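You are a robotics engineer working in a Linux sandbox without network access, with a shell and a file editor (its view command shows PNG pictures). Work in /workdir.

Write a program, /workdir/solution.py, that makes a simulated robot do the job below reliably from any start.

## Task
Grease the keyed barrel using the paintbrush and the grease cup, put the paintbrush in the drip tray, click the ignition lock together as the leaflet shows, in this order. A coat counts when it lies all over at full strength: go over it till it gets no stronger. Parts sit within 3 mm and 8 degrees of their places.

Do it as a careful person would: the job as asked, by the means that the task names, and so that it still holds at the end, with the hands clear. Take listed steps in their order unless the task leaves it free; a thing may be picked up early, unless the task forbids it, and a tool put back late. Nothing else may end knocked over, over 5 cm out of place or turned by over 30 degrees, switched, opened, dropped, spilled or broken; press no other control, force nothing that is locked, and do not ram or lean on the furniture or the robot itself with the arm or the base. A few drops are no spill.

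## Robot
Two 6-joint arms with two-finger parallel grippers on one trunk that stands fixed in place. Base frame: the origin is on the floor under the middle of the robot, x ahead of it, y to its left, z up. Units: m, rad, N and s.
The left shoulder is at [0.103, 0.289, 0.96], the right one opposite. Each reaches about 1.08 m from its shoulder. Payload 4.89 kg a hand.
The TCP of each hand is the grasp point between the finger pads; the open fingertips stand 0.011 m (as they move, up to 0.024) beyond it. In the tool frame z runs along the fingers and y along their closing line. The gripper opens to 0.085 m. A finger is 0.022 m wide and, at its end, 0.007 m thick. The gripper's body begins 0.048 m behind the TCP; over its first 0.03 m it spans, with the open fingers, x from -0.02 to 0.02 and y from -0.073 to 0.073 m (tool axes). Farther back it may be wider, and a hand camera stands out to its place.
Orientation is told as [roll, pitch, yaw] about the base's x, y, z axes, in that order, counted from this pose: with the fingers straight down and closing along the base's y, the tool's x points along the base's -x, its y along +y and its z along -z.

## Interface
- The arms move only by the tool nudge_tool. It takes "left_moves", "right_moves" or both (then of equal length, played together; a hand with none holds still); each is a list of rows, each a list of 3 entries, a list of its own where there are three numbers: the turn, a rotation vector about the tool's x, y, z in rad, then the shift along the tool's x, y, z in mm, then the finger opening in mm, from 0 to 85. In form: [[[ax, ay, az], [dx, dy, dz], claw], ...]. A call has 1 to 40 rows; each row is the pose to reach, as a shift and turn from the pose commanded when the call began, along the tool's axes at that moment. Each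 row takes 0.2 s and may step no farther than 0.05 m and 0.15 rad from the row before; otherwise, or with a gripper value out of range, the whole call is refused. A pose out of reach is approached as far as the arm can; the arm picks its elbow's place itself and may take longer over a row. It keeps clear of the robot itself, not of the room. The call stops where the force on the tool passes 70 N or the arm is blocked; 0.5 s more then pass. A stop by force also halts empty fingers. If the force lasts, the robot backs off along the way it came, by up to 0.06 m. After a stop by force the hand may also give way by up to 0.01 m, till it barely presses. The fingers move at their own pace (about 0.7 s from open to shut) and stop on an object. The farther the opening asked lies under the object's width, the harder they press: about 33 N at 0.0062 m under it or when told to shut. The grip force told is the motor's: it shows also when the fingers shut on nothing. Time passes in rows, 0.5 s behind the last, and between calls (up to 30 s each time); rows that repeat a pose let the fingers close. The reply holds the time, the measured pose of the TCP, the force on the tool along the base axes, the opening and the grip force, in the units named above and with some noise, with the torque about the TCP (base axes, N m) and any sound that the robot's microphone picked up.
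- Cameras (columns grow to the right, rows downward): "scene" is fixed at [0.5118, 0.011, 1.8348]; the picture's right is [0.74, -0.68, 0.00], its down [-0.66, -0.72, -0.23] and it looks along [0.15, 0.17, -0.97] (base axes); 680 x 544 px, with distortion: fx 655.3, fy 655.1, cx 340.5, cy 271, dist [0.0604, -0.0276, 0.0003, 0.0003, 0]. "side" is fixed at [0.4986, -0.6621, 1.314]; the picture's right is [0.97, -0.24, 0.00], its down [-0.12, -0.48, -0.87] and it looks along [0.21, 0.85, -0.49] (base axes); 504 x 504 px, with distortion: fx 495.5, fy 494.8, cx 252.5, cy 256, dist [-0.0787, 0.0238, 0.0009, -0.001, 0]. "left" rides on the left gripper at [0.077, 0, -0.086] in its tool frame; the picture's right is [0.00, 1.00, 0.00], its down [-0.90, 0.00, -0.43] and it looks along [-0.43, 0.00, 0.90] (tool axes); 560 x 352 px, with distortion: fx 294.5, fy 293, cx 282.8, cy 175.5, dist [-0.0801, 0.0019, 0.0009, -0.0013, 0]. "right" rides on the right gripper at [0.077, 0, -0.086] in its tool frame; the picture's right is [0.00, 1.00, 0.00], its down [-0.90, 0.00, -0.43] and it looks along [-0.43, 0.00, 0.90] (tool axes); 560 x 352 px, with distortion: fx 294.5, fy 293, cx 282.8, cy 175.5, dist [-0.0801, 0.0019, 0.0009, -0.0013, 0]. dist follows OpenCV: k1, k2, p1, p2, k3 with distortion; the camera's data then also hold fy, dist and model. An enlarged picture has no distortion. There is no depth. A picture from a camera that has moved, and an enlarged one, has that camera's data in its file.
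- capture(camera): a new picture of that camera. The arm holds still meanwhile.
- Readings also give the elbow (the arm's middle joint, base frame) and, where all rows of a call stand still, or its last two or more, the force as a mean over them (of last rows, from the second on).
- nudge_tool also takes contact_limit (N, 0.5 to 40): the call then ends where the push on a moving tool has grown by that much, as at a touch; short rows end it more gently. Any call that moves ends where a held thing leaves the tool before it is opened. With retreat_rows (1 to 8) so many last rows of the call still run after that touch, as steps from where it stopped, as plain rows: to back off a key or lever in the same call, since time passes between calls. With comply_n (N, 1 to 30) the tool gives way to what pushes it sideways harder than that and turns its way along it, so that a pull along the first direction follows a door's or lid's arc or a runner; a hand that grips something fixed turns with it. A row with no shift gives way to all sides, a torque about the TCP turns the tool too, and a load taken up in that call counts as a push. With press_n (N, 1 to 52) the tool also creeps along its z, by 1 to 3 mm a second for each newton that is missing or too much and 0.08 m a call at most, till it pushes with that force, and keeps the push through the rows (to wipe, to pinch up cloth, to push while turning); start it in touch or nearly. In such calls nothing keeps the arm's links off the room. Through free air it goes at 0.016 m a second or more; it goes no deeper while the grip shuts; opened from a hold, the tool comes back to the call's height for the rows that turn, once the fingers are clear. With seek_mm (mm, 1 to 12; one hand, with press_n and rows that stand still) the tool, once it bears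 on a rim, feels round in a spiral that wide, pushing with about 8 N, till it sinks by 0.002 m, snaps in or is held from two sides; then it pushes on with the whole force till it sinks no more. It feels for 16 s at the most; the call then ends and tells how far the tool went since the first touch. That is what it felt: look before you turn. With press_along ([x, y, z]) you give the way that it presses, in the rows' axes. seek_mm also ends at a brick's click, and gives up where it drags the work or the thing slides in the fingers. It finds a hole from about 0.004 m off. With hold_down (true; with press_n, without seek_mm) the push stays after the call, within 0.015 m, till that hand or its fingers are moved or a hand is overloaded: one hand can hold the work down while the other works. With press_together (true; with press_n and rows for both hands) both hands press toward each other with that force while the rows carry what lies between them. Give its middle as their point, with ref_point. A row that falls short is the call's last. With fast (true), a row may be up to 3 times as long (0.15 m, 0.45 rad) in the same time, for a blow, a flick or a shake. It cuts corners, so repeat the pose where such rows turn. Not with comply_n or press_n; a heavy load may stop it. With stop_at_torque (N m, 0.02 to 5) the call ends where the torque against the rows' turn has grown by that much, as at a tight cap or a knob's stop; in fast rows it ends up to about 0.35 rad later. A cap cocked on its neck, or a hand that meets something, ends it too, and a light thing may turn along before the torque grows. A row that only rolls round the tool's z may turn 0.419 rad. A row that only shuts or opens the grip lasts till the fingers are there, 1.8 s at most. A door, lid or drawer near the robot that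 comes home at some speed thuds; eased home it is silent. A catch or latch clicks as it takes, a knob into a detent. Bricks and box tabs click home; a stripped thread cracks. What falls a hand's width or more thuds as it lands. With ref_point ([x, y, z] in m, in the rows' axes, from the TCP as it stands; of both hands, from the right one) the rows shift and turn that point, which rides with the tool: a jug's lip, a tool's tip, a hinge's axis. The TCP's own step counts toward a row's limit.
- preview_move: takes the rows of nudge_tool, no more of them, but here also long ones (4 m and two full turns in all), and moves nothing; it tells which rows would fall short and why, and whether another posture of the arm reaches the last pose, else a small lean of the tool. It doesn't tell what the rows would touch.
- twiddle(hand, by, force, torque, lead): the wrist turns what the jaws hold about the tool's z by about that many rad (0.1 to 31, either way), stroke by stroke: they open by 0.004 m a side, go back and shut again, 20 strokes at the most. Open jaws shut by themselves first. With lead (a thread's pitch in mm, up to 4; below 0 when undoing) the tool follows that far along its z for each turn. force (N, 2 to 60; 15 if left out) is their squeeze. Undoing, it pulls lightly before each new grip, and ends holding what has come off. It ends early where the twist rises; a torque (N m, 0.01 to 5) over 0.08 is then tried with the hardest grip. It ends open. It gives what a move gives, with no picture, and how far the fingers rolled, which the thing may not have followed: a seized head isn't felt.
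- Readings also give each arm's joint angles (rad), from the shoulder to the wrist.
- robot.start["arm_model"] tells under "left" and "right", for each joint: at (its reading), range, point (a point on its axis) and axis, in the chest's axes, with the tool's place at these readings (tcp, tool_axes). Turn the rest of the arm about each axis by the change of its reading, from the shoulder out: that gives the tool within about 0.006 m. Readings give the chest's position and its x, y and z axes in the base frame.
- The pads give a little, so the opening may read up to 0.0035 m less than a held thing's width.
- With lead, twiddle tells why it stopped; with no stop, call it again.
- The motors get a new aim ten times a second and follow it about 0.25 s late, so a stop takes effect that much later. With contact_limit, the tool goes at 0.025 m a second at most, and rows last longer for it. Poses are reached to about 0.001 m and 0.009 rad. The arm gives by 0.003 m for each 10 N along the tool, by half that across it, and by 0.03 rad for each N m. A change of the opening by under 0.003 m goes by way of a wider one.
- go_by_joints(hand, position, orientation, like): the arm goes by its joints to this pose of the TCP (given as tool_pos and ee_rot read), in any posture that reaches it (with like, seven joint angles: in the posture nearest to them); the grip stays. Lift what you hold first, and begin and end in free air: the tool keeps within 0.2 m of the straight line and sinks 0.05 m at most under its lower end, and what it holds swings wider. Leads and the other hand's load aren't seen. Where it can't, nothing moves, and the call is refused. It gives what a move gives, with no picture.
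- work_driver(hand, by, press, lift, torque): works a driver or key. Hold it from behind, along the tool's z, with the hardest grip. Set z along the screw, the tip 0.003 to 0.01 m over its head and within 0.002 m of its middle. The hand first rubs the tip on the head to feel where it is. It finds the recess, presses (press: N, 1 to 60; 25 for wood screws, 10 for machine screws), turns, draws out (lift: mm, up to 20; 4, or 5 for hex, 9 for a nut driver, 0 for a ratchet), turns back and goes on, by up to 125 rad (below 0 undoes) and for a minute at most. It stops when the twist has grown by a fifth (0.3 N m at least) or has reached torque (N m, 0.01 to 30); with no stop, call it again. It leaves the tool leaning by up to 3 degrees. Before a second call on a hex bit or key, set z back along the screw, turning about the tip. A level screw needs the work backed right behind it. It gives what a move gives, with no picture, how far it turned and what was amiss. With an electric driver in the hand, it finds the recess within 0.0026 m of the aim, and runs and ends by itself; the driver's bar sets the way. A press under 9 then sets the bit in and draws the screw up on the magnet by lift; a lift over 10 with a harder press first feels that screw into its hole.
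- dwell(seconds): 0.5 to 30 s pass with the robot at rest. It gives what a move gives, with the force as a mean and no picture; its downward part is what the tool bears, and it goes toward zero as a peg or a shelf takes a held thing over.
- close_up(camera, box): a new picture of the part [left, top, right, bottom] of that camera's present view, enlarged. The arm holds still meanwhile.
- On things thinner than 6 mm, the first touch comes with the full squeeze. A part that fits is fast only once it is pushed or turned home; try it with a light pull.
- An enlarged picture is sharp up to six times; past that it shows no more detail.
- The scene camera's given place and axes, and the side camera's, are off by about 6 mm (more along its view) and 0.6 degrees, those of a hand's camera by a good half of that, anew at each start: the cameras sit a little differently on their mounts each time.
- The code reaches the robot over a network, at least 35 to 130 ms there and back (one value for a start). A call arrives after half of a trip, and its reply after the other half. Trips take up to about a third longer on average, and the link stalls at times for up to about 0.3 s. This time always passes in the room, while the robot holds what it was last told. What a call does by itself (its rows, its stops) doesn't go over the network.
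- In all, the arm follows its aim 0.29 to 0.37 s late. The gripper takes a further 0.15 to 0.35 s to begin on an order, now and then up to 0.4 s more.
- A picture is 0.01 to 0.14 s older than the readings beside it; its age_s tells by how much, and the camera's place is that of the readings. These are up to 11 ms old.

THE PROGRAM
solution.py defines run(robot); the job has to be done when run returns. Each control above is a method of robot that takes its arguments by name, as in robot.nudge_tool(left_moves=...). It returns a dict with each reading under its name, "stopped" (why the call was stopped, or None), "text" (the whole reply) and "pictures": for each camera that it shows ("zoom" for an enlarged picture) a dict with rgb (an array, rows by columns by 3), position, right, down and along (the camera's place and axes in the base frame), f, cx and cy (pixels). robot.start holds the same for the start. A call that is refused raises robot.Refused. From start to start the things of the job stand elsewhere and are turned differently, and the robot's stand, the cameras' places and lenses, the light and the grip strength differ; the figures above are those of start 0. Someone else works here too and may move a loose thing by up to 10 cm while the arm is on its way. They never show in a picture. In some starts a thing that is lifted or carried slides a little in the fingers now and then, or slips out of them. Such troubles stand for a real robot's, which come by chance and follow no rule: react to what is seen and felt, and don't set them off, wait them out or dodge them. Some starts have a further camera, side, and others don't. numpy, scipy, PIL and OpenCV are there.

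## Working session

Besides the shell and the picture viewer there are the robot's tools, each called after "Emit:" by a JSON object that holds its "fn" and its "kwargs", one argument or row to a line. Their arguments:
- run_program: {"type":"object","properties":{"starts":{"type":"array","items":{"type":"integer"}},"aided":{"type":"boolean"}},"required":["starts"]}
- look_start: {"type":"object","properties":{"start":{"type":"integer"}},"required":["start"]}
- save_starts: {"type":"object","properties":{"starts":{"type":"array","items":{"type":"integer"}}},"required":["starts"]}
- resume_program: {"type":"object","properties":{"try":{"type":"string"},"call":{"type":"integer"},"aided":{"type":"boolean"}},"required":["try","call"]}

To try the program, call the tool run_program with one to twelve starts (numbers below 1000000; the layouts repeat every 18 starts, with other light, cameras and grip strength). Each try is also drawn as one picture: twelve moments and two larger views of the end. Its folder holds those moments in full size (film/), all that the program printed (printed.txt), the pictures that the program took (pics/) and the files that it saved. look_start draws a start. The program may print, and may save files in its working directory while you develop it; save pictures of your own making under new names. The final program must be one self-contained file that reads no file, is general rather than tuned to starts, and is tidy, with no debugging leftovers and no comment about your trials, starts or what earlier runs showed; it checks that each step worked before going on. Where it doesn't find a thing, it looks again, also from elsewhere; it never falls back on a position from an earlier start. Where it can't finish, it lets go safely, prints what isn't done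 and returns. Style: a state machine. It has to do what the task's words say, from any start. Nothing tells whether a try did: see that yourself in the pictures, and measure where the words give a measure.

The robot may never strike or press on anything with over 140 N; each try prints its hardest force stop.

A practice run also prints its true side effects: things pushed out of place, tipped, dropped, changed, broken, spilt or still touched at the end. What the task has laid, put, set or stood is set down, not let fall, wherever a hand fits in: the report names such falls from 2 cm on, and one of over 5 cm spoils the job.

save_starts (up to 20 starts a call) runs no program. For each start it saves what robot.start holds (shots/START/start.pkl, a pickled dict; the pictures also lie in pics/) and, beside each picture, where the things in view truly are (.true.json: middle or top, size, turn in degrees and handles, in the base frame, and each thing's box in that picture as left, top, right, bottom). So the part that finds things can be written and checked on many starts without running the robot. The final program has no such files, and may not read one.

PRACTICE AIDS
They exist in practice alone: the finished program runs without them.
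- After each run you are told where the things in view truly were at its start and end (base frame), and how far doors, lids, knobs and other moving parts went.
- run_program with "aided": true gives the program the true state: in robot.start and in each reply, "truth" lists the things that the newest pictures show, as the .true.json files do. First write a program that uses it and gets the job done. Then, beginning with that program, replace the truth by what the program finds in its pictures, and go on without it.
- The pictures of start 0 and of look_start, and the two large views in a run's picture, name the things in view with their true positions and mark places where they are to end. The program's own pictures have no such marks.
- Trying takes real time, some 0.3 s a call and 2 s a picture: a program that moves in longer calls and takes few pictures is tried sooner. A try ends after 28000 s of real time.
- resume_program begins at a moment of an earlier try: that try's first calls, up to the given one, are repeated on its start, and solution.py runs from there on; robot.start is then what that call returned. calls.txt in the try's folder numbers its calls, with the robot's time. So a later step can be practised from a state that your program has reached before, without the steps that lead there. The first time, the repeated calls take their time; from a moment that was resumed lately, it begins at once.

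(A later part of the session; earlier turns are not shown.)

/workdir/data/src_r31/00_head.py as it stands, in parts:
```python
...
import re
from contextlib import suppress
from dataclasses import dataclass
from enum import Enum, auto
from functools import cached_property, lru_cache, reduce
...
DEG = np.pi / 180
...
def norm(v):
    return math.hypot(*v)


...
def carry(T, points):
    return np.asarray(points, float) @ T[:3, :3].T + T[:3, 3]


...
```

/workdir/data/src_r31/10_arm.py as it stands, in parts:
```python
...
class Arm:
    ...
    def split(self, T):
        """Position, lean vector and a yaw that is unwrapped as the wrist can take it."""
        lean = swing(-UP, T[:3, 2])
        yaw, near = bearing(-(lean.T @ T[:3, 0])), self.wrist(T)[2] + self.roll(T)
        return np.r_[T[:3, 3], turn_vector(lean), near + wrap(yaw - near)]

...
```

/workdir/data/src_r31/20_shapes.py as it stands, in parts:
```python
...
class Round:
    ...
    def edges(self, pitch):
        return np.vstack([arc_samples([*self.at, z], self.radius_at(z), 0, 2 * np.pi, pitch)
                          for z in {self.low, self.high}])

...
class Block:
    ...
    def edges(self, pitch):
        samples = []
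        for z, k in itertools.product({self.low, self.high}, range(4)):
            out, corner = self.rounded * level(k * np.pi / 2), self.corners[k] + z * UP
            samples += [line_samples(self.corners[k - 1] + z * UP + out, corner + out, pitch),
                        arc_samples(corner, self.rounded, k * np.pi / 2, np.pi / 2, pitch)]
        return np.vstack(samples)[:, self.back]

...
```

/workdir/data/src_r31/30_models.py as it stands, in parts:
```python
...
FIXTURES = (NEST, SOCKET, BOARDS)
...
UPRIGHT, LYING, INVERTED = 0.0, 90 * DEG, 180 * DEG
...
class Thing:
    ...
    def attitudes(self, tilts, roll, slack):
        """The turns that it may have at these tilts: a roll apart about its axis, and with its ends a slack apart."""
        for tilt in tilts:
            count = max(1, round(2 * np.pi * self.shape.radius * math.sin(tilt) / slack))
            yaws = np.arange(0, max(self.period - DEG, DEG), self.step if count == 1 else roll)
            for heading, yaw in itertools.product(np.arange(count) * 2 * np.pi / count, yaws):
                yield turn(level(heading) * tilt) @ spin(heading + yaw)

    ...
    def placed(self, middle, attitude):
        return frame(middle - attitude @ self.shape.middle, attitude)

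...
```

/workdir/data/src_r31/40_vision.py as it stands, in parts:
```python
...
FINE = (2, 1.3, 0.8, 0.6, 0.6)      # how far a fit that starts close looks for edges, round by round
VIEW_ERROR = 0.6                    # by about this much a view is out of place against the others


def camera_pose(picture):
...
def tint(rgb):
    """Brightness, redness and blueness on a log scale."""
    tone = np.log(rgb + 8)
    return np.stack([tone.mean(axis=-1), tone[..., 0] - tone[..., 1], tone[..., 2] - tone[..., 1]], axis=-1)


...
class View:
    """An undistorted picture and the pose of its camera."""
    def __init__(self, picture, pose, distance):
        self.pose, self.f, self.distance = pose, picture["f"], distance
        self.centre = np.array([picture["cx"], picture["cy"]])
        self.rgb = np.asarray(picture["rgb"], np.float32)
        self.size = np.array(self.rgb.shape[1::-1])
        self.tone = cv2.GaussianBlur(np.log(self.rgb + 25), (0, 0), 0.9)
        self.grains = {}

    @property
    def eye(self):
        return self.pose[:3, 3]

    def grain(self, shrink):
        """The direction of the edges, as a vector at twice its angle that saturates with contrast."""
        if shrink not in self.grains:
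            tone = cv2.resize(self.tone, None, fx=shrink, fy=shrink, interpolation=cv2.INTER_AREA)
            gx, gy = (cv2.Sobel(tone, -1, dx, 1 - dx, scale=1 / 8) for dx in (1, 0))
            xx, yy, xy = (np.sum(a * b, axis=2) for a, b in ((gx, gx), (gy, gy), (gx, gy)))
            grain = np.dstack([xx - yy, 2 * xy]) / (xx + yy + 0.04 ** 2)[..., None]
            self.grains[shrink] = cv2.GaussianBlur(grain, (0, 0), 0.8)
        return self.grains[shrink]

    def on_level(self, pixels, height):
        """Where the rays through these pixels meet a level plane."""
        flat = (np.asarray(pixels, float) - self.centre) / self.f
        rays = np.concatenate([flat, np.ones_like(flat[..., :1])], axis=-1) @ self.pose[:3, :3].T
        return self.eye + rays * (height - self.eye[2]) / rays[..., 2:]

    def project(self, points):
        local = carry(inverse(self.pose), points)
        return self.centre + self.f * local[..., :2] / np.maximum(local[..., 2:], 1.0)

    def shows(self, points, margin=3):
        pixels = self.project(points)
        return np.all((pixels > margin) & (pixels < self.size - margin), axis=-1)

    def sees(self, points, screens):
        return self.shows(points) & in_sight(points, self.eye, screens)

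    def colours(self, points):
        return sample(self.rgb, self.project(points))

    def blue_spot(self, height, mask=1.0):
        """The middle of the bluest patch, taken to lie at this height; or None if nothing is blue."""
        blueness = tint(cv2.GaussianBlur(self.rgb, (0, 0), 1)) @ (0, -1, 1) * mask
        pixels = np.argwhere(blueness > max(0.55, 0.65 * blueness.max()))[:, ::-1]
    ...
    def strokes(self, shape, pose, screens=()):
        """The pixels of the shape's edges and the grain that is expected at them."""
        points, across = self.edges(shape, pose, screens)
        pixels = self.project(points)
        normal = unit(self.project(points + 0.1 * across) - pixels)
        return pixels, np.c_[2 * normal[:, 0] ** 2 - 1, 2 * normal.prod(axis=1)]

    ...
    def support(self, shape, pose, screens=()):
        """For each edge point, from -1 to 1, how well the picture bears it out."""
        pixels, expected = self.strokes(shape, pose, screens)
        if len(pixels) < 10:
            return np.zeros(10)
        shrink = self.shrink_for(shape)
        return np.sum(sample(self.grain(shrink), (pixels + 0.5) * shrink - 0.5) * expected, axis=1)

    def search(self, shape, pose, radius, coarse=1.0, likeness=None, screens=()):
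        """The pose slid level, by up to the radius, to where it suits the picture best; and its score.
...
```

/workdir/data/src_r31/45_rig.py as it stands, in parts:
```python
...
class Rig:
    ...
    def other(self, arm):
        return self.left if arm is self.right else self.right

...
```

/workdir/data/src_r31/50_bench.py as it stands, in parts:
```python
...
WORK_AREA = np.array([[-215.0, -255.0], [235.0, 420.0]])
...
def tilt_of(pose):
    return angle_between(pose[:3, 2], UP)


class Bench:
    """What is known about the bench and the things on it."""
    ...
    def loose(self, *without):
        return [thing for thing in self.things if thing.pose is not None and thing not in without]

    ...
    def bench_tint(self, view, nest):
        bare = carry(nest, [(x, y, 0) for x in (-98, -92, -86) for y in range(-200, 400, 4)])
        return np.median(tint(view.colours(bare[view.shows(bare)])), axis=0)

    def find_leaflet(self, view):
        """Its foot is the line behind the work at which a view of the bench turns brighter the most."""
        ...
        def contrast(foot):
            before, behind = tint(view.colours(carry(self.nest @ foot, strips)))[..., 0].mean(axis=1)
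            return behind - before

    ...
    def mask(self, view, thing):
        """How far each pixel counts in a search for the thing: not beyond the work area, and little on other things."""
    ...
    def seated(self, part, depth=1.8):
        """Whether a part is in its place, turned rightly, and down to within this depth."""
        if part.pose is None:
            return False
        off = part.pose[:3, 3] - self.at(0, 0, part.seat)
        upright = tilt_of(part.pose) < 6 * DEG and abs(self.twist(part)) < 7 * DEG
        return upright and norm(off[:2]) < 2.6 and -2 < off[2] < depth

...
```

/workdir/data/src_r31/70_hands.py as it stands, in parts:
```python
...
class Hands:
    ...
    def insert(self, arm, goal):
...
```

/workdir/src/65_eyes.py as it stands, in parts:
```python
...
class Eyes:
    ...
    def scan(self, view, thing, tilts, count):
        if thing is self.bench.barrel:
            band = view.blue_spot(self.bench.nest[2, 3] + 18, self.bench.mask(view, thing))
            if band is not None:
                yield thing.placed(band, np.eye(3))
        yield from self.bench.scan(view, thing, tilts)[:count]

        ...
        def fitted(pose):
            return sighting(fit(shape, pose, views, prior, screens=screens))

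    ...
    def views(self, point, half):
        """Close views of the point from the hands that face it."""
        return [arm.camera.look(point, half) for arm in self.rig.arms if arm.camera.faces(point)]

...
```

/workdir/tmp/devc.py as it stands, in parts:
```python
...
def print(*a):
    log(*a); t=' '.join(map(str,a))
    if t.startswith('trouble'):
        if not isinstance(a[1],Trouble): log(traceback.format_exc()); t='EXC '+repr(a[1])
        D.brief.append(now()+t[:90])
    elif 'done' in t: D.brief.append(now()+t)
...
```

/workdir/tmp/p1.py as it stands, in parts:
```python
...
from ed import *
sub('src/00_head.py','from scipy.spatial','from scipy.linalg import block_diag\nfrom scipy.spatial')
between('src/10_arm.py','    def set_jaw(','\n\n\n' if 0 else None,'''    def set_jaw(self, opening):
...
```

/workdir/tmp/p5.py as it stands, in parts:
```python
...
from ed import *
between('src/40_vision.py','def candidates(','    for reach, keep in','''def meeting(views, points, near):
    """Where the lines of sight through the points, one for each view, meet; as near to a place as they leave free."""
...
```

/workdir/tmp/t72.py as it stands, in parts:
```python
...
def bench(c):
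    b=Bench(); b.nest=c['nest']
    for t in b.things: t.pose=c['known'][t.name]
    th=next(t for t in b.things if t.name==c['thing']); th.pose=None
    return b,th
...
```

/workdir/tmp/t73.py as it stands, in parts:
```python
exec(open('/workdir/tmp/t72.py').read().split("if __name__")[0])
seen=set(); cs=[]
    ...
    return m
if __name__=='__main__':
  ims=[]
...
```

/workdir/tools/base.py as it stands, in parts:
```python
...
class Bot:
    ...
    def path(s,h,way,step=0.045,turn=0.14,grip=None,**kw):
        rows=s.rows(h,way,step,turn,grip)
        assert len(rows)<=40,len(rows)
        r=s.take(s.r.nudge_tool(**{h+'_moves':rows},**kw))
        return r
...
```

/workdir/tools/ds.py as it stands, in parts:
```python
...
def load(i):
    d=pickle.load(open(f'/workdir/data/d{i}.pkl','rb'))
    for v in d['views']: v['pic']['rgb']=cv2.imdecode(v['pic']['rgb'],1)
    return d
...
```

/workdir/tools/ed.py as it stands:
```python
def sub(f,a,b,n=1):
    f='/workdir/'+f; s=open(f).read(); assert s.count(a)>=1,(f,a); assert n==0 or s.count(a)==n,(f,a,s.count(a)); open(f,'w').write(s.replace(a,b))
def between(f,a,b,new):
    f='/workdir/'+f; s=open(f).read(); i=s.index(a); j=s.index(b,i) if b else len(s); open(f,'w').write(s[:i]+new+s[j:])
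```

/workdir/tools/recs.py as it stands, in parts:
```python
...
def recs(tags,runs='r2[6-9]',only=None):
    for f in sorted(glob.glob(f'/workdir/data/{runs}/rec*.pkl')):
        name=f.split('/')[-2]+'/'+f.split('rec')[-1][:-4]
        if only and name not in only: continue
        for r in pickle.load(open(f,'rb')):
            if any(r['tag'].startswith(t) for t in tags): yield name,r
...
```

View /workdir/tmp/o.jpg

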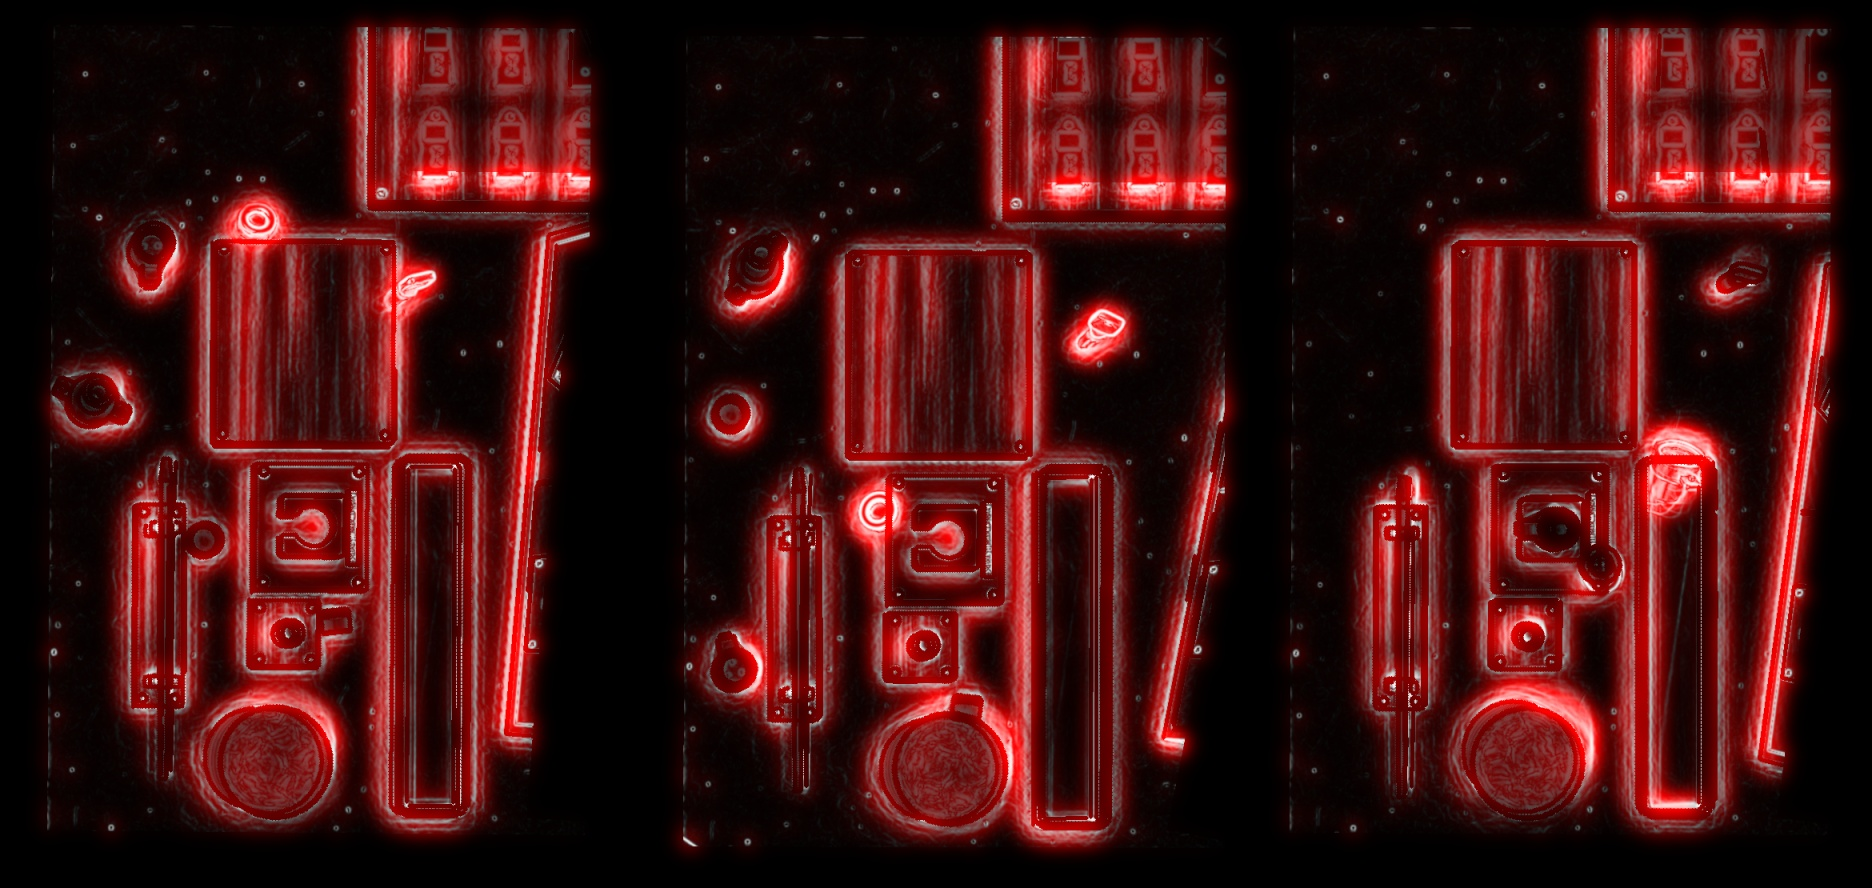

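```bash
cd /workdir; export OMP_NUM_THREADS=1; cat > tmp/t74.py <<'EOF'
exec(open('/workdir/tmp/t73.py').read().split("if __name__")[0])
def clutter(b,th,v,sat=0.08,sig=11,wid=3):
    gx, gy = (cv2.Sobel(v.tone, -1, dx, 1 - dx, scale=1 / 8) for dx in (1, 0))
    xx, yy, xy = (np.sum(a * b, axis=2) for a, b in ((gx, gx), (gy, gy), (gx, gy)))
    g = np.dstack([xx - yy, 2 * xy]) / (xx + yy + sat ** 2)[..., None]
    m=(b.mask(v,th)>0.5).astype(np.float32)
    for sh,T in [(s,b.nest) for s in FIXTURES]+[(t.shape,t.pose) for t in b.loose()]:
        for u in v.project(v.edges(sh,T)[0]): cv2.circle(m,np.int32(u.round()),wid,0,-1)
    g*=m[...,None]
    return cv2.GaussianBlur(np.linalg.norm(g,axis=2),(0,0),sig)-np.linalg.norm(cv2.GaussianBlur(g,(0,0),sig),axis=2)
def peaks(s,n=8):
    s=s.copy(); out=[]
    for _ in range(n):
        _,best,_,u=cv2.minMaxLoc(s); out.append((best,u)); cv2.circle(s,u,40,0,-1)
    return out
if __name__=='__main__':
  import collections
  false=collections.Counter(); low=[]
  for c in cases:
    b,th=bench(c); v=views(c)[0]; b.find_leaflet(v)
    s=clutter(b,th,v); pk=[(q,v.on_level(u,c['true'][2])) for q,u in peaks(s)]
    hit=[(q,norm((p-c['true'])[:2])) for q,p in pk if norm((p-c['true'])[:2])<24]
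    q=hit[0] if hit else (0,0)
    if len(b.loose())==8:
        fs=[(qq,p) for qq,p in pk if norm((p-c['true'])[:2])>40]
        print(c['name'],c['n'],c['thing'],c['tilt'],f'{q[0]:.3f} d{q[1]:.0f} | false',*[f"{qq:.3f}{(p-c['nest'][:3,3])[:2].round()}" for qq,p in fs[:3]])
    low.append((q[0],q[1],c['name'],c['thing'],c['tilt']))
  for l in sorted(low,key=lambda l:l[0])[:30]: print(f'{l[0]:.3f} {l[1]:.0f}',*l[2:])
  print(np.percentile([l[1] for l in low],[50,90,99]))
EOF
time python3 tmp/t74.py
```

```text
Traceback (most recent call last):
  File "/workdir/tmp/t74.py", line 1, in <module>
    exec(open('/workdir/tmp/t73.py').read().split("if __name__")[0])
    ~~~~^^^^^^^^^^^^^^^^^^^^^^^^^^^^^^^^^^^^^^^^^^^^^^^^^^^^^^^^^^^^
  File "<string>", line 1
    exec(open('/workdir/tmp/t72.py').read().split("
                                                  ^
SyntaxError: unterminated string literal (detected at line 1)

real	0m0.083s
user	0m0.078s
sys	0m0.005s
```

```bash
cd /workdir; export OMP_NUM_THREADS=1; cat > tools/cases.py <<'EOF'
exec(open('/workdir/tools/recs.py').read())
import copy,collections
cv2.setNumThreads(1)
_seen=set(); cases=[]
for c in pickle.load(open('/workdir/data/cases.pkl','rb')):
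    k=(c['name'],c['thing'],tuple((c['true']/10).round()))
    if k in _seen or abs(c['true'][1])>1000: continue
    _seen.add(k); cases.append(c)
def bench(c):
    b=Bench(); b.nest=c['nest']
    for t in b.things: t.pose=c['known'][t.name]
    th=next(t for t in b.things if t.name==c['thing']); th.pose=None
    for p in b.parts:
        if b.seated(p): b.fitted.append(p)
        else: break
    return b,th
EOF
sed -i '1s#.*#exec(open("/workdir/tools/cases.py").read())#' tmp/t74.py; time python3 tmp/t74.py
```

```text
r28/20 25 keyed barrel 0 0.291 d12 | false 0.239[ 126. -191.] 0.238[110.  83.] 0.224[163. 284.]
r28/23 25 keyed barrel 96 0.380 d3 | false 0.251[103. 286.] 0.251[163. 285.] 0.231[ 101. -222.]
r28/23 106 keyed barrel 94 0.517 d2 | false 0.252[168. 288.] 0.247[107. 290.] 0.232[ 106. -224.]
r28/23 196 keyed barrel 94 0.493 d4 | false 0.252[168. 287.] 0.250[107. 289.] 0.229[ 106. -224.]
r28/23 279 keyed barrel 0 0.254 d8 | false 0.254[155. 281.] 0.250[ 96. 282.] 0.231[  94. -219.]
r28/23 515 keyed barrel 96 0.371 d7 | false 0.303[ 111. -225.] 0.267[120.  51.] 0.248[169. 287.]
r28/24 25 keyed barrel 0 0.268 d8 | false 0.236[164. 280.] 0.235[ 196. -174.] 0.213[201. 280.]
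r28/24 100 keyed barrel 0 0.386 d10 | false 0.238[164. 280.] 0.235[ 196. -174.] 0.213[201. 280.]
r28/24 122 keyed barrel 94 0.473 d7 | false 0.238[176. 290.] 0.234[ 208. -175.] 0.212[214. 290.]
r28/24 240 keyed barrel 94 0.484 d6 | false 0.238[176. 290.] 0.235[ 208. -175.] 0.211[214. 290.]
r28/24 321 keyed barrel 94 0.467 d1 | false 0.238[176. 290.] 0.236[ 208. -175.] 0.210[214. 290.]
r28/24 428 keyed barrel 0 0.383 d9 | false 0.236[ 196. -174.] 0.235[164. 280.] 0.212[201. 280.]
r28/25 25 keyed barrel 0 0.178 d7 | false 0.284[126.  56.] 0.265[34. -7.] 0.245[ 124. -215.]
r28/26 25 keyed barrel 0 0.299 d8 | false 0.296[153. 178.] 0.285[115.  64.] 0.272[100. 289.]
r28/27 25 keyed barrel 0 0.213 d10 | false 0.321[110.  45.] 0.292[162. 278.] 0.269[102. 279.]
r28/28 25 keyed barrel 0 0.256 d9 | false 0.305[110.  37.] 0.262[ 144. -231.] 0.229[165. 282.]
r28/29 25 keyed barrel 88 0.455 d11 | false 0.310[118.  46.] 0.272[105. 290.] 0.271[ 108. -228.]
r28/30 25 keyed barrel 0 0.266 d8 | false 0.229[ 107. -228.] 0.228[191. -71.] 0.226[28. -9.]
r28/30 291 ignition housing 0 0.391 d9 | false 0.261[ 111. -230.] 0.234[121.  45.] 0.228[196. -71.]
r28/31 25 keyed barrel 0 0.290 d10 | false 0.291[141.  90.] 0.251[164. 283.] 0.236[ 138. -181.]
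r28/32 25 keyed barrel 0 0.372 d3 | false 0.283[113.  56.] 0.273[168. 217.] 0.266[ 98. 290.]
r28/32 141 keyed barrel 0 0.356 d7 | false 0.282[113.  56.] 0.272[168. 217.] 0.266[ 98. 290.]
r28/32 265 keyed barrel 94 0.530 d2 | false 0.279[122.  51.] 0.273[178. 216.] 0.267[107. 291.]
r28/32 473 ignition housing 0 0.616 d4 | false 0.272[168. 217.] 0.266[160. 290.] 0.266[ 99. 290.]
r28/35 25 keyed barrel 0 0.353 d5 | false 0.252[164. 281.] 0.239[ 105. -224.] 0.226[104. 283.]
r29/36 25 keyed barrel 0 0.244 d11 | false 0.369[116.  47.] 0.285[162. 281.] 0.283[102. 282.]
r29/37 25 keyed barrel 0 0.264 d8 | false 0.240[164. 281.] 0.217[103. 282.] 0.216[188. -58.]
r29/38 25 keyed barrel 0 0.356 d10 | false 0.250[115.  84.] 0.242[165. 283.] 0.227[104. 284.]
r29/39 25 keyed barrel 0 0.295 d8 | false 0.304[116.  53.] 0.237[31. -5.] 0.226[216. -20.]
r29/39 294 detent ring 0 0.406 d4 | false 0.362[118.  55.] 0.273[ 117. -227.] 0.238[37. -6.]
r29/40 25 keyed barrel 0 0.300 d9 | false 0.335[112.  48.] 0.246[164. 283.] 0.225[103. 284.]
r29/42 25 keyed barrel 0 0.244 d10 | false 0.230[30. -9.] 0.228[165. 283.] 0.226[  91. -224.]
r29/42 116 keyed barrel 0 0.294 d11 | false 0.230[30. -9.] 0.227[  91. -224.] 0.225[165. 283.]
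r29/42 164 keyed barrel 94 0.461 d6 | false 0.230[36. -6.] 0.225[  99. -226.] 0.225[ 218. -107.]
r29/43 25 keyed barrel 0 0.194 d19 | false 0.239[154. 221.] 0.229[110.  57.] 0.226[23. -6.]
r29/45 25 keyed barrel 0 0.208 d5 | false 0.348[109.  53.] 0.286[157. 285.] 0.280[ 97. 285.]
r29/46 25 keyed barrel 0 0.302 d5 | false 0.263[ 147. -227.] 0.254[111.  43.] 0.248[198. 226.]
r29/46 180 keyed barrel 0 0.253 d5 | false 0.275[ 143. -224.] 0.271[104.  45.] 0.247[195. 225.]
r29/47 25 keyed barrel 88 0.447 d12 | false 0.313[119.  45.] 0.283[103. 290.] 0.279[165. 288.]
r29/51 25 keyed barrel 0 0.000 d0 | false 0.416[125. 175.] 0.362[122. 141.] 0.265[ 154. -188.]
r29/51 321 ignition housing 0 0.408 d10 | false 0.275[141.  86.] 0.250[32. -7.] 0.242[ 165. -189.]
r29/52 25 keyed barrel 0 0.328 d9 | false 0.262[121.  42.] 0.255[157. 173.] 0.252[161. 284.]
r29/52 114 keyed barrel 0 0.266 d7 | false 0.271[117.  43.] 0.255[153. 172.] 0.252[156. 283.]
r30/1 25 keyed barrel 0 0.261 d8 | false 0.255[162. 281.] 0.244[111.  46.] 0.225[102. 283.]
r30/1 165 detent ring 32 0.360 d10 | false 0.276[  93. -226.] 0.256[118.  49.] 0.256[171. 288.]
r30/1 271 face cap 0 0.338 d6 | false 0.275[  95. -227.] 0.256[121.  49.] 0.255[173. 290.]
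r30/1 286 face cap 0 0.342 d6 | false 0.275[  95. -227.] 0.256[121.  49.] 0.254[173. 290.]
r30/1 350 keyed barrel 82 0.374 d2 | false 0.278[  93. -226.] 0.258[119.  49.] 0.254[171. 288.]
r30/10 25 keyed barrel 0 0.332 d4 | false 0.314[ 144. -228.] 0.263[195. 225.] 0.237[160. 288.]
r30/12 25 keyed barrel 0 0.267 d8 | false 0.218[28. -9.] 0.214[189. -71.] 0.209[ 192. -210.]
r30/12 104 switch base 7 0.331 d8 | false 0.276[ 104. -231.] 0.248[118.  44.] 0.217[31. -8.]
r30/12 219 ignition housing 90 0.313 d2 | false 0.277[ 104. -231.] 0.248[118.  44.] 0.223[31. -8.]
r30/13 25 keyed barrel 0 0.263 d11 | false 0.264[158. 286.] 0.257[ 98. 287.] 0.223[136.  90.]
r30/13 147 switch base 0 0.421 d0 | false 0.309[136.  94.] 0.261[164. 288.] 0.254[103. 289.]
r30/13 171 switch base 2 0.336 d3 | false 0.310[135.  94.] 0.264[164. 288.] 0.256[103. 289.]
r30/13 326 face cap 180 0.267 d4 | false 0.309[144.  93.] 0.264[173. 291.] 0.253[111. 292.]
r30/13 362 face cap 90 0.339 d11 | false 0.310[135.  94.] 0.262[163. 288.] 0.253[103. 288.]
r30/17 25 keyed barrel 0 0.304 d7 | false 0.276[ 110. -229.] 0.267[30. -3.] 0.249[ 158. -196.]
r30/17 203 ignition housing 120 0.293 d21 | false 0.289[ 109. -231.] 0.248[ 162. -196.] 0.247[ 52. 277.]
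r30/2 25 keyed barrel 0 0.390 d10 | false 0.262[ 129. -193.] 0.210[ 29. -11.] 0.201[111.  80.]
r30/2 146 contact rotor 0 0.384 d4 | false 0.250[ 138. -193.] 0.213[35. -6.] 0.201[119.  87.]
r30/2 170 contact rotor 0 0.372 d1 | false 0.250[ 138. -193.] 0.213[35. -7.] 0.202[-127.   -1.]
r30/3 25 keyed barrel 0 0.308 d8 | false 0.248[163. 283.] 0.244[103. 285.] 0.235[ 175. -157.]
r30/3 134 switch base 90 0.280 d18 | false 0.262[111.  45.] 0.248[ 100. -226.] 0.247[167. 285.]
r30/3 364 keyed barrel 94 0.482 d3 | false 0.275[112.  47.] 0.271[ 103. -228.] 0.258[168. 288.]
r30/3 390 keyed barrel 94 0.510 d4 | false 0.276[112.  47.] 0.272[ 103. -228.] 0.260[168. 288.]
r30/4 25 keyed barrel 0 0.289 d8 | false 0.276[109.  47.] 0.244[ 108. -223.] 0.226[164. 284.]
r30/4 192 ignition housing 117 0.199 d24 | false 0.262[ 110. -224.] 0.223[166. 286.] 0.216[105. 287.]
r30/4 492 ignition housing 128 0.351 d17 | false 0.225[165. 285.] 0.216[105. 286.] 0.214[199. -48.]
r30/51 25 keyed barrel 0 0.000 d0 | false 0.269[139.  82.] 0.243[26. -7.] 0.231[160. 280.]
r30/51 136 switch base 0 0.435 d3 | false 0.265[147.  84.] 0.242[32. -6.] 0.232[169. 286.]
r30/51 220 detent ring 0 0.379 d7 | false 0.265[150.  85.] 0.245[35. -6.] 0.229[173. 289.]
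r30/6 25 keyed barrel 0 0.292 d7 | false 0.263[28. -8.] 0.228[ 200. -171.] 0.222[28. 18.]
r30/6 133 contact rotor 44 0.000 d0 | false 0.272[  76. -224.] 0.230[ 195. -171.] 0.227[120.  45.]
r30/6 351 face cap 162 0.440 d8 | false 0.273[  88. -227.] 0.230[ 210. -172.] 0.229[131.  48.]
r30/7 25 keyed barrel 0 0.000 d0 | false 0.272[110.  53.] 0.215[209. -36.] 0.198[159. 278.]
r30/7 115 switch base 10 0.337 d10 | false 0.217[123.  54.] 0.213[-127.   -2.] 0.202[222. -35.]
r30/7 152 keyed barrel 89 0.402 d1 | false 0.218[123.  54.] 0.208[-128.   -2.] 0.203[222. -35.]
r30/7 207 detent ring 90 0.274 d12 | false 0.215[124.  54.] 0.214[-127.   -1.] 0.203[224. -35.]
r30/9 25 keyed barrel 0 0.214 d8 | false 0.286[107.  43.] 0.274[ 107. -226.] 0.225[ 157. -165.]
r30/9 132 switch base 0 0.458 d10 | false 0.283[113.  47.] 0.269[ 113. -228.] 0.225[ 165. -165.]
r30/9 189 contact rotor 44 0.236 d6 | false 0.285[115.  48.] 0.270[ 115. -228.] 0.225[ 167. -165.]
r30/9 209 contact rotor 53 0.253 d3 | false 0.286[115.  48.] 0.270[ 114. -228.] 0.225[ 167. -165.]
r30/9 345 face cap 0 0.394 d6 | false 0.283[115.  48.] 0.272[ 115. -228.] 0.227[ 167. -165.]
r31/54 25 keyed barrel 0 0.243 d14 | false 0.257[183. 211.] 0.257[ 97. 288.] 0.250[157. 288.]
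r31/56 25 keyed barrel 0 0.390 d9 | false 0.222[ 130. -193.] 0.221[ 29. -11.] 0.214[112.  81.]
r31/57 25 keyed barrel 0 0.329 d8 | false 0.275[ 176. -160.] 0.270[ 109. -228.] 0.268[108.  44.]
r31/59 31 keyed barrel 96 0.373 d3 | false 0.247[165. 285.] 0.231[103. 287.] 0.217[157. 226.]
r31/62 31 keyed barrel 0 0.292 d7 | false 0.321[114.  66.] 0.279[152. 180.] 0.237[ 117. -210.]
r31/63 25 keyed barrel 0 0.269 d5 | false 0.333[-47. 241.] 0.249[ 154. -166.] 0.229[ 169. -102.]
r31/64 25 keyed barrel 0 0.309 d8 | false 0.289[ 148. -235.] 0.252[ 49. 273.] 0.236[ 30. -10.]
r31/65 25 keyed barrel 88 0.445 d10 | false 0.253[118.  44.] 0.237[170. 287.] 0.225[ 110. -230.]
r31/66 27 keyed barrel 0 0.250 d7 | false 0.255[29. -6.] 0.247[165. 285.] 0.235[163. 190.]
r31/68 29 keyed barrel 0 0.291 d9 | false 0.294[114.  53.] 0.256[30.  6.] 0.240[ 50. 278.]
r31/69 35 keyed barrel 0 0.000 d0 | false 0.315[145.  88.] 0.278[159. 284.] 0.277[ 99. 285.]
r31/70 25 keyed barrel 0 0.273 d7 | false 0.288[127.  46.] 0.247[ 49. 277.] 0.237[ 125. -230.]
0.000 0 r29/51 keyed barrel 0
0.000 0 r30/51 keyed barrel 0
0.000 0 r30/6 contact rotor 44
0.000 0 r30/7 keyed barrel 0
0.000 0 r31/69 keyed barrel 0
0.178 7 r28/25 keyed barrel 0
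0.194 19 r29/43 keyed barrel 0
0.199 24 r30/4 ignition housing 117
0.208 5 r29/45 keyed barrel 0
0.213 10 r28/27 keyed barrel 0
0.214 8 r30/9 keyed barrel 0
0.236 6 r30/9 contact rotor 44
0.243 14 r31/54 keyed barrel 0
0.243 6 r28/30 detent ring 5
0.244 11 r29/36 keyed barrel 0
0.244 10 r29/42 keyed barrel 0
0.250 7 r31/66 keyed barrel 0
0.252 8 r30/12 detent ring 5
0.253 5 r29/46 keyed barrel 0
0.253 3 r30/9 contact rotor 53
0.254 8 r28/23 keyed barrel 0
0.256 9 r28/28 keyed barrel 0
0.261 8 r30/1 keyed barrel 0
0.263 11 r30/13 keyed barrel 0
0.264 8 r29/37 keyed barrel 0
0.265 19 r30/4 face cap 0
0.266 8 r28/30 keyed barrel 0
0.266 7 r29/52 keyed barrel 0
0.267 4 r30/13 face cap 180
0.267 8 r30/12 keyed barrel 0
[ 5.7 10.  19. ]
real	2m58.043s
user	2m54.098s
sys	0m3.828s
```

```bash
cd /workdir; export OMP_NUM_THREADS=1; cat > tmp/e3.py <<'EOF'
import sys; sys.path.insert(0,'/workdir/tools')
from ed import *
sub('src/00_head.py','from contextlib import suppress\n','from contextlib import suppress\nfrom copy import copy\n')
sub('src/40_vision.py','''        self.grains = {}

    @property
    def eye''','''        self.counted, self.grains = np.ones_like(self.tone[..., 0]), {}

    @property
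    def eye''')
between('src/40_vision.py','    def grain(self','    def on_level','''    def grain(self, shrink):
        """The direction of the edges, as a vector at twice its angle that saturates with contrast."""
        if shrink not in self.grains:
            tone, counted = (cv2.resize(image, None, fx=shrink, fy=shrink, interpolation=cv2.INTER_AREA)
                             for image in (self.tone, self.counted))
            gx, gy = (cv2.Sobel(tone, -1, dx, 1 - dx, scale=1 / 8) for dx in (1, 0))
            xx, yy, xy = (np.sum(a * b, axis=2) for a, b in ((gx, gx), (gy, gy), (gx, gy)))
            grain = np.dstack([xx - yy, 2 * xy]) * (counted / (xx + yy + 0.04 ** 2))[..., None]
            self.grains[shrink] = cv2.GaussianBlur(grain, (0, 0), 0.8)
        return self.grains[shrink]

    @cached_property
    def lines(self):
        """The ends of the straight edges that are longer than any on a part."""
        channels = np.uint8(np.clip(100 * (self.tone - 3.2), 0, 255))
        found = (cv2.createLineSegmentDetector().detect(channel)[0] for channel in cv2.split(channels))
        ends = [pair for segments in found if segments is not None for pair in segments.reshape(-1, 2, 2)]
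        return [pair for pair in ends if norm(pair[0] - pair[1]) > LONGEST_EDGE * self.f / self.distance]

    def without(self, known):
        """A copy in which long lines do not count, nor the edges that it shows of known shapes at their poses."""
        view, width = copy(self), max(5, round(2.2 * self.f / self.distance))
        view.counted, view.grains, ends = self.counted.copy(), {}, list(self.lines)
        for shape, pose in known:
            pixels, expected = self.strokes(shape, pose)
            if len(pixels) >= 10:
                angles = np.arctan2(expected[:, 1], expected[:, 0]) / 2
                half = np.c_[-np.sin(angles), np.cos(angles)] * 0.4 * shape.pitch * self.f / self.distance
                ends += list(np.stack([pixels - half, pixels + half], axis=1)[self.support(shape, pose) > 0.3])
        cv2.polylines(view.counted, np.int32(np.round(ends)), False, 0, width)
        return view

''')
sub('src/40_vision.py','''out of place against the others
''','''out of place against the others
LONGEST_EDGE = 33.0
''')
EOF
python3 tmp/e3.py; cat > tmp/t75.py <<'EOF'
exec(open("/workdir/tools/cases.py").read())
FLOOR=float(sys.argv[2]); part=int(sys.argv[1])
def mask(self, view, thing):
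        (x0, y0), (x1, y1) = WORK_AREA
        areas = [(carry(place, list(itertools.product(xs, ys, [0]))), value) for place, xs, ys, value in (
            (self.nest, (x0, x1), (y0, y1), 1.0), (self.nest, (85, x1), (280, y1), 0.3),
            (self.nest @ self.leaflet, (5, 120), (-240, 220), 0.0))]
        areas += [(carry(other.pose, other.points), 0.6 if other is self.tray else 0.3) for other in self.loose(thing)]
        mask = np.zeros(view.rgb.shape[:2], np.float32)
        for points, value in areas:
            cv2.fillConvexPoly(mask, cv2.convexHull(view.project(points).astype(np.int32)), value)
        return mask
def likeness(self, view, thing):
        tints = tint(cv2.GaussianBlur(view.rgb, (0, 0), 1)) - self.bench_tint(view, self.nest)
        off = (tints - thing.colour) / thing.spread
        return (self.mask(view, thing) *(FLOOR+(1-FLOOR)/ (1 + np.sum(off ** 2, axis=2) ** 2))).astype(np.float32)
Bench.mask=mask; Bench.likeness=likeness
R=[]
for c in cases[part::2]:
    t=c['tilt'] or 0
    if c['thing']=='keyed barrel': continue
    if c['isfirst'] and t<5 and not c['name'].startswith('r31'): continue
    b,th=bench(c); v=views(c)[0]; b.find_leaflet(v); t0=time.time()
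    v=v.without([(s,b.nest) for s in FIXTURES]+[(o.shape,o.pose) for o in b.loose()]); t1=time.time()-t0
    tilts=th.usual if t<50 or (t<130 and LYING in th.usual) else th.rare
    L=b.likeness(v,th); F=[(v.search(th.shape,p,0,likeness=L)[1],carry(p,th.shape.middle)) for p in b.scan(v,th,tilts)]
    tr=max([s for s,m in F if norm((m-c['true'])[:2])<17],default=0); fa=max([(s,tuple((m-b.nest[:3,3])[:2].round().tolist())) for s,m in F if norm((m-c['true'])[:2])>25],default=(0,0))
    R.append((tr,fa[0]))
    if tr<1.5*fa[0]: print(c['name'],c['n'],c['thing'],'first' if c['isfirst'] else '',c['tilt'],(c['true']-c['nest'][:3,3]).round(),f'true {tr:.2f} false {fa[0]:.2f}',fa[1],f'{t1:.1f} {time.time()-t0:.1f}s',flush=True)
R=np.array(R); print(len(R),(R[:,0]<R[:,1]).sum(),np.percentile(R[:,0],[5,50])*100)
EOF
time (python3 tmp/t75.py 0 0.25 > tmp/a0.txt & python3 tmp/t75.py 1 0.25 > tmp/a1.txt; wait); cat tmp/a0.txt tmp/a1.txt | sort
```

```text
Traceback (most recent call last):
  File "/workdir/tmp/t75.py", line 24, in <module>
    v=v.without([(s,b.nest) for s in FIXTURES]+[(o.shape,o.pose) for o in b.loose()]); t1=time.time()-t0
  File "/workdir/src/40_vision.py", line 69, in without
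    view, width = copy(self), max(5, round(2.2 * self.f / self.distance))
                  ~~~~^^^^^^
TypeError: 'module' object is not callable. Did you mean: 'copy.copy(...)'?
Traceback (most recent call last):
  File "/workdir/tmp/t75.py", line 24, in <module>
    v=v.without([(s,b.nest) for s in FIXTURES]+[(o.shape,o.pose) for o in b.loose()]); t1=time.time()-t0
  File "/workdir/src/40_vision.py", line 69, in without
    view, width = copy(self), max(5, round(2.2 * self.f / self.distance))
                  ~~~~^^^^^^
TypeError: 'module' object is not callable. Did you mean: 'copy.copy(...)'?

real	0m1.299s
user	0m2.124s
sys	0m0.331s
```

```bash
cd /workdir; export OMP_NUM_THREADS=1; sed -i 's/^import copy,collections/import collections/' tools/cases.py; time (python3 tmp/t75.py 0 0.25 > tmp/a0.txt & python3 tmp/t75.py 1 0.25 > tmp/a1.txt; wait); cat tmp/a0.txt tmp/a1.txt | sort
```

```text
51 2 [15.6 49.2]
70 1 [20.7 49.6]
r28/24 25 contact rotor first 89 [ 32. -80.  11.] true 0.37 false 0.30 (215.0, 226.0) 0.5 2.0s
r29/39 25 contact rotor first 90 [  16. -140.   11.] true 0.34 false 0.29 (-58.0, 26.0) 0.4 2.3s
r29/45 25 contact rotor first 90 [ 20. -79.  11.] true 0.35 false 0.24 (-48.0, 249.0) 0.5 2.0s
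r30/6 133 contact rotor  44 [ 0.  1. 39.] true 0.00 false 0.09 (204.0, 241.0) 0.5 2.3s
r31/57 25 contact rotor first 90 [  16. -140.   11.] true 0.16 false 0.18 (-179.0, 100.0) 0.6 2.8s
r31/63 25 face cap first 17 [-47. 254.   9.] true 0.00 false 0.04 (-4.0, -3.0) 0.5 1.2s
real	3m7.225s
user	5m25.371s
sys	0m6.924s
```

```bash
cd /workdir; export OMP_NUM_THREADS=1; cat > tmp/t76.py <<'EOF'
import sys; sys.argv=['',0,.25]
exec(open("/workdir/tmp/t75.py").read().split('R=[]')[0])
ims=[]
for name,thing in (('r31/63','face cap'),('r31/57','face cap'),('r31/57','contact rotor')):
    c=[c for c in cases if c['name']==name and c['thing']==thing][0]
    b,th=bench(c); v0=views(c)[0]; b.find_leaflet(v0)
    v=v0.without([(s,b.nest) for s in FIXTURES]+[(o.shape,o.pose) for o in b.loose()])
    L=b.likeness(v,th)
    for tilts in ((0,),(25*DEG,),(LYING,)):
        res=[v.search(th.shape,th.placed(c['true'],a),8,2.0,L) for a in th.attitudes(tilts,90*DEG,10)]
        p,s=max(res,key=lambda e:e[1]); print(name,tilts,len(res),f'{s:.2f} edges {v.search(th.shape,p,0,2.0)[1]:.2f} fine {v.search(th.shape,p,1,1.0)[1]:.2f} raw {v0.search(th.shape,p,1,1.0)[1]:.2f}',carry(p,th.shape.middle)-c['true'])
        if tilts==(0,): P=p
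    u=v.project(c['true']).astype(int); sl=np.s_[u[1]-60:u[1]+60,u[0]-60:u[0]+60]
    im=v.rgb.copy(); 
    for q in v.project(v.edges(th.shape,P)[0]): im[int(round(q[1])),int(round(q[0]))]=(255,0,0)
    ims.append(np.hstack([im[sl],np.dstack([v.counted[sl]*255]*3),np.dstack([L[sl]*255]*3)]))
cv2.imwrite('tmp/o.jpg',cv2.resize(np.vstack(ims).astype(np.uint8),None,fx=3,fy=3)[...,::-1])
EOF
python3 tmp/t76.py
```

```text
r31/63 (0,) 1 0.37 edges 0.56 fine 0.51 raw 0.54 [ 0.  -1.3  0. ]
r31/63 (0.4363323129985824,) 6 0.38 edges 0.56 fine 0.52 raw 0.55 [ 2.6 -1.3  0. ]
r31/63 (1.5707963267948966,) 14 0.28 edges 0.40 fine 0.37 raw 0.37 [2.6 2.6 0. ]
r31/57 (0,) 1 0.21 edges 0.69 fine 0.68 raw 0.82 [-2.6 -1.3  0. ]
r31/57 (0.4363323129985824,) 6 0.22 edges 0.73 fine 0.73 raw 0.86 [-1.3 -0.   0. ]
r31/57 (1.5707963267948966,) 14 0.12 edges 0.36 fine 0.34 raw 0.32 [-6.4  6.4  0. ]
r31/57 (0,) 1 0.15 edges 0.29 fine 0.28 raw 0.35 [1.3 2.6 0. ]
r31/57 (0.4363323129985824,) 5 0.19 edges 0.36 fine 0.32 raw 0.37 [1.3 5.1 0. ]
r31/57 (1.5707963267948966,) 11 0.19 edges 0.37 fine 0.34 raw 0.54 [-0.   5.1  0. ]
```

View /workdir/tmp/o.jpg

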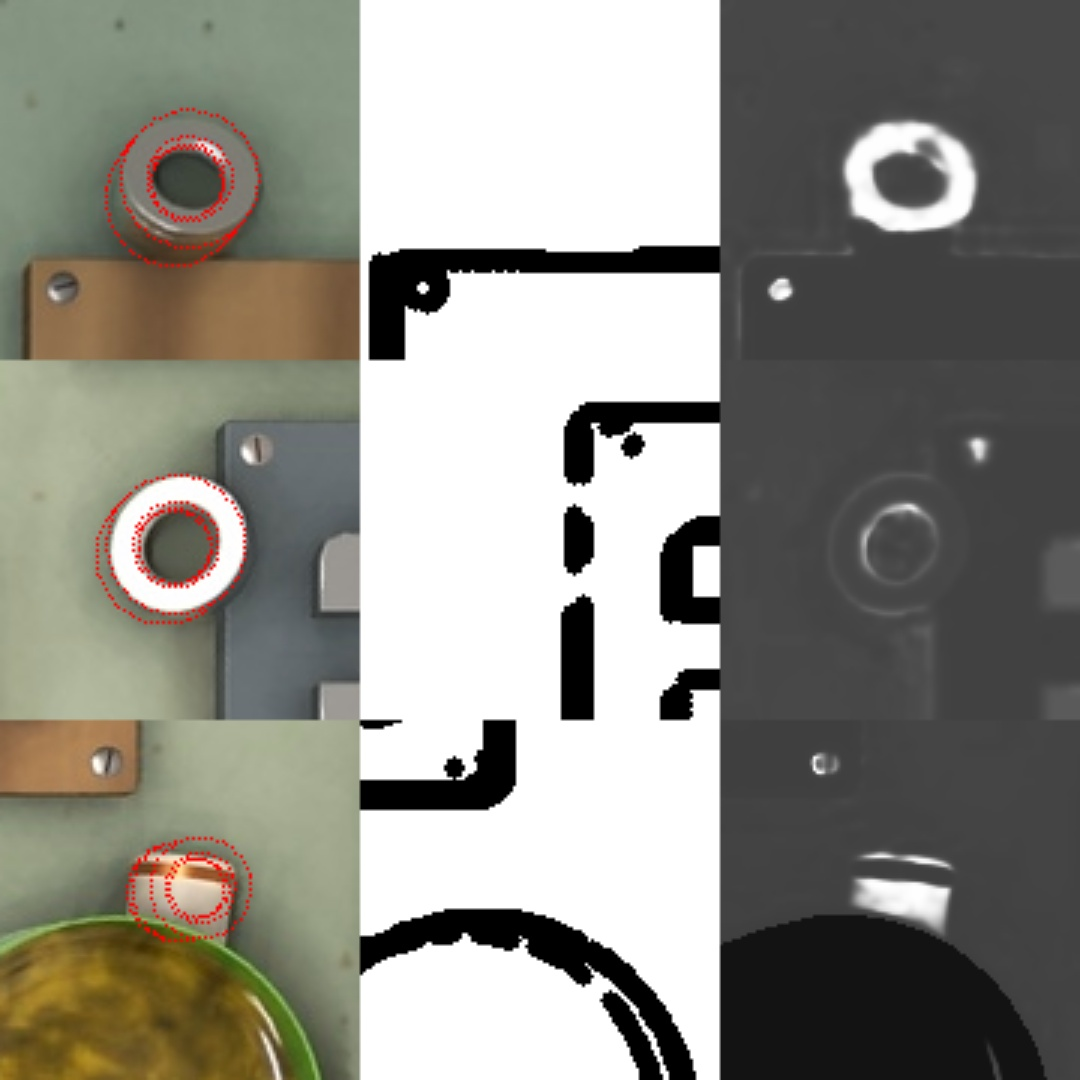

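```bash
cd /workdir; export OMP_NUM_THREADS=1; cat > tmp/t77.py <<'EOF'
import sys; sys.argv=['',0,.25]
exec(open("/workdir/tmp/t75.py").read().split('R=[]')[0])
c=[c for c in cases if c['name']=='r31/63' and c['thing']=='face cap'][0]
b,th=bench(c); v0=views(c)[0]; b.find_leaflet(v0)
v=v0.without([(s,b.nest) for s in FIXTURES]+[(o.shape,o.pose) for o in b.loose()])
_s=View.search
def s(self,shape,pose,radius,*a,**k):
    r=_s(self,shape,pose,radius,*a,**k); print(radius,carry(r[0],shape.middle)-b.nest[:3,3],round(tilt_of(r[0])/DEG),round(r[1],2)); return r
View.search=s
b.scan(v,th,th.usual)
EOF
python3 tmp/t77.py
```

```text
84.375 [-136.7 -145.6    9.1] 0 0.03
84.375 [-73.   76.6   9.1] 0 0.05
84.375 [-133.2  202.3    9.1] 0 0.04
84.375 [-80.3 265.1   9.1] 0 0.01
84.375 [-25.9 -94.4   9.1] 0 0.06
84.375 [-0.4 -3.2  9.1] 0 0.09
84.375 [-53.3 233.9   9.1] 0 0.06
84.375 [-43.1 264.1   9.1] 0 0.05
84.375 [ 105.3 -211.5    9.1] 0 0.04
84.375 [100.1  54.4   9.1] 0 0.04
84.375 [209.4 228.8   9.1] 0 0.05
84.375 [161.3 271.7   9.1] 0 0.04
0 [-3.5 -2.8 23.5] 10 0.04
0 [-54.1 232.5  13.5] 0 0.04
0 [-31.5 -94.9  26.5] 2 0.04
0 [-41.6 266.9   5.5] 4 0.01
0 [-74.8  74.7  13.5] 1 0.03
0 [210.6 231.4   5.5] 6 0.04
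0 [-134.   205.5    5.5] 5 0.02
0 [ 107.8 -211.4    7.6] 5 0.02
0 [159.3 271.7  13.5] 1 0.02
0 [94.9 51.8 18. ] 1 0.02
```

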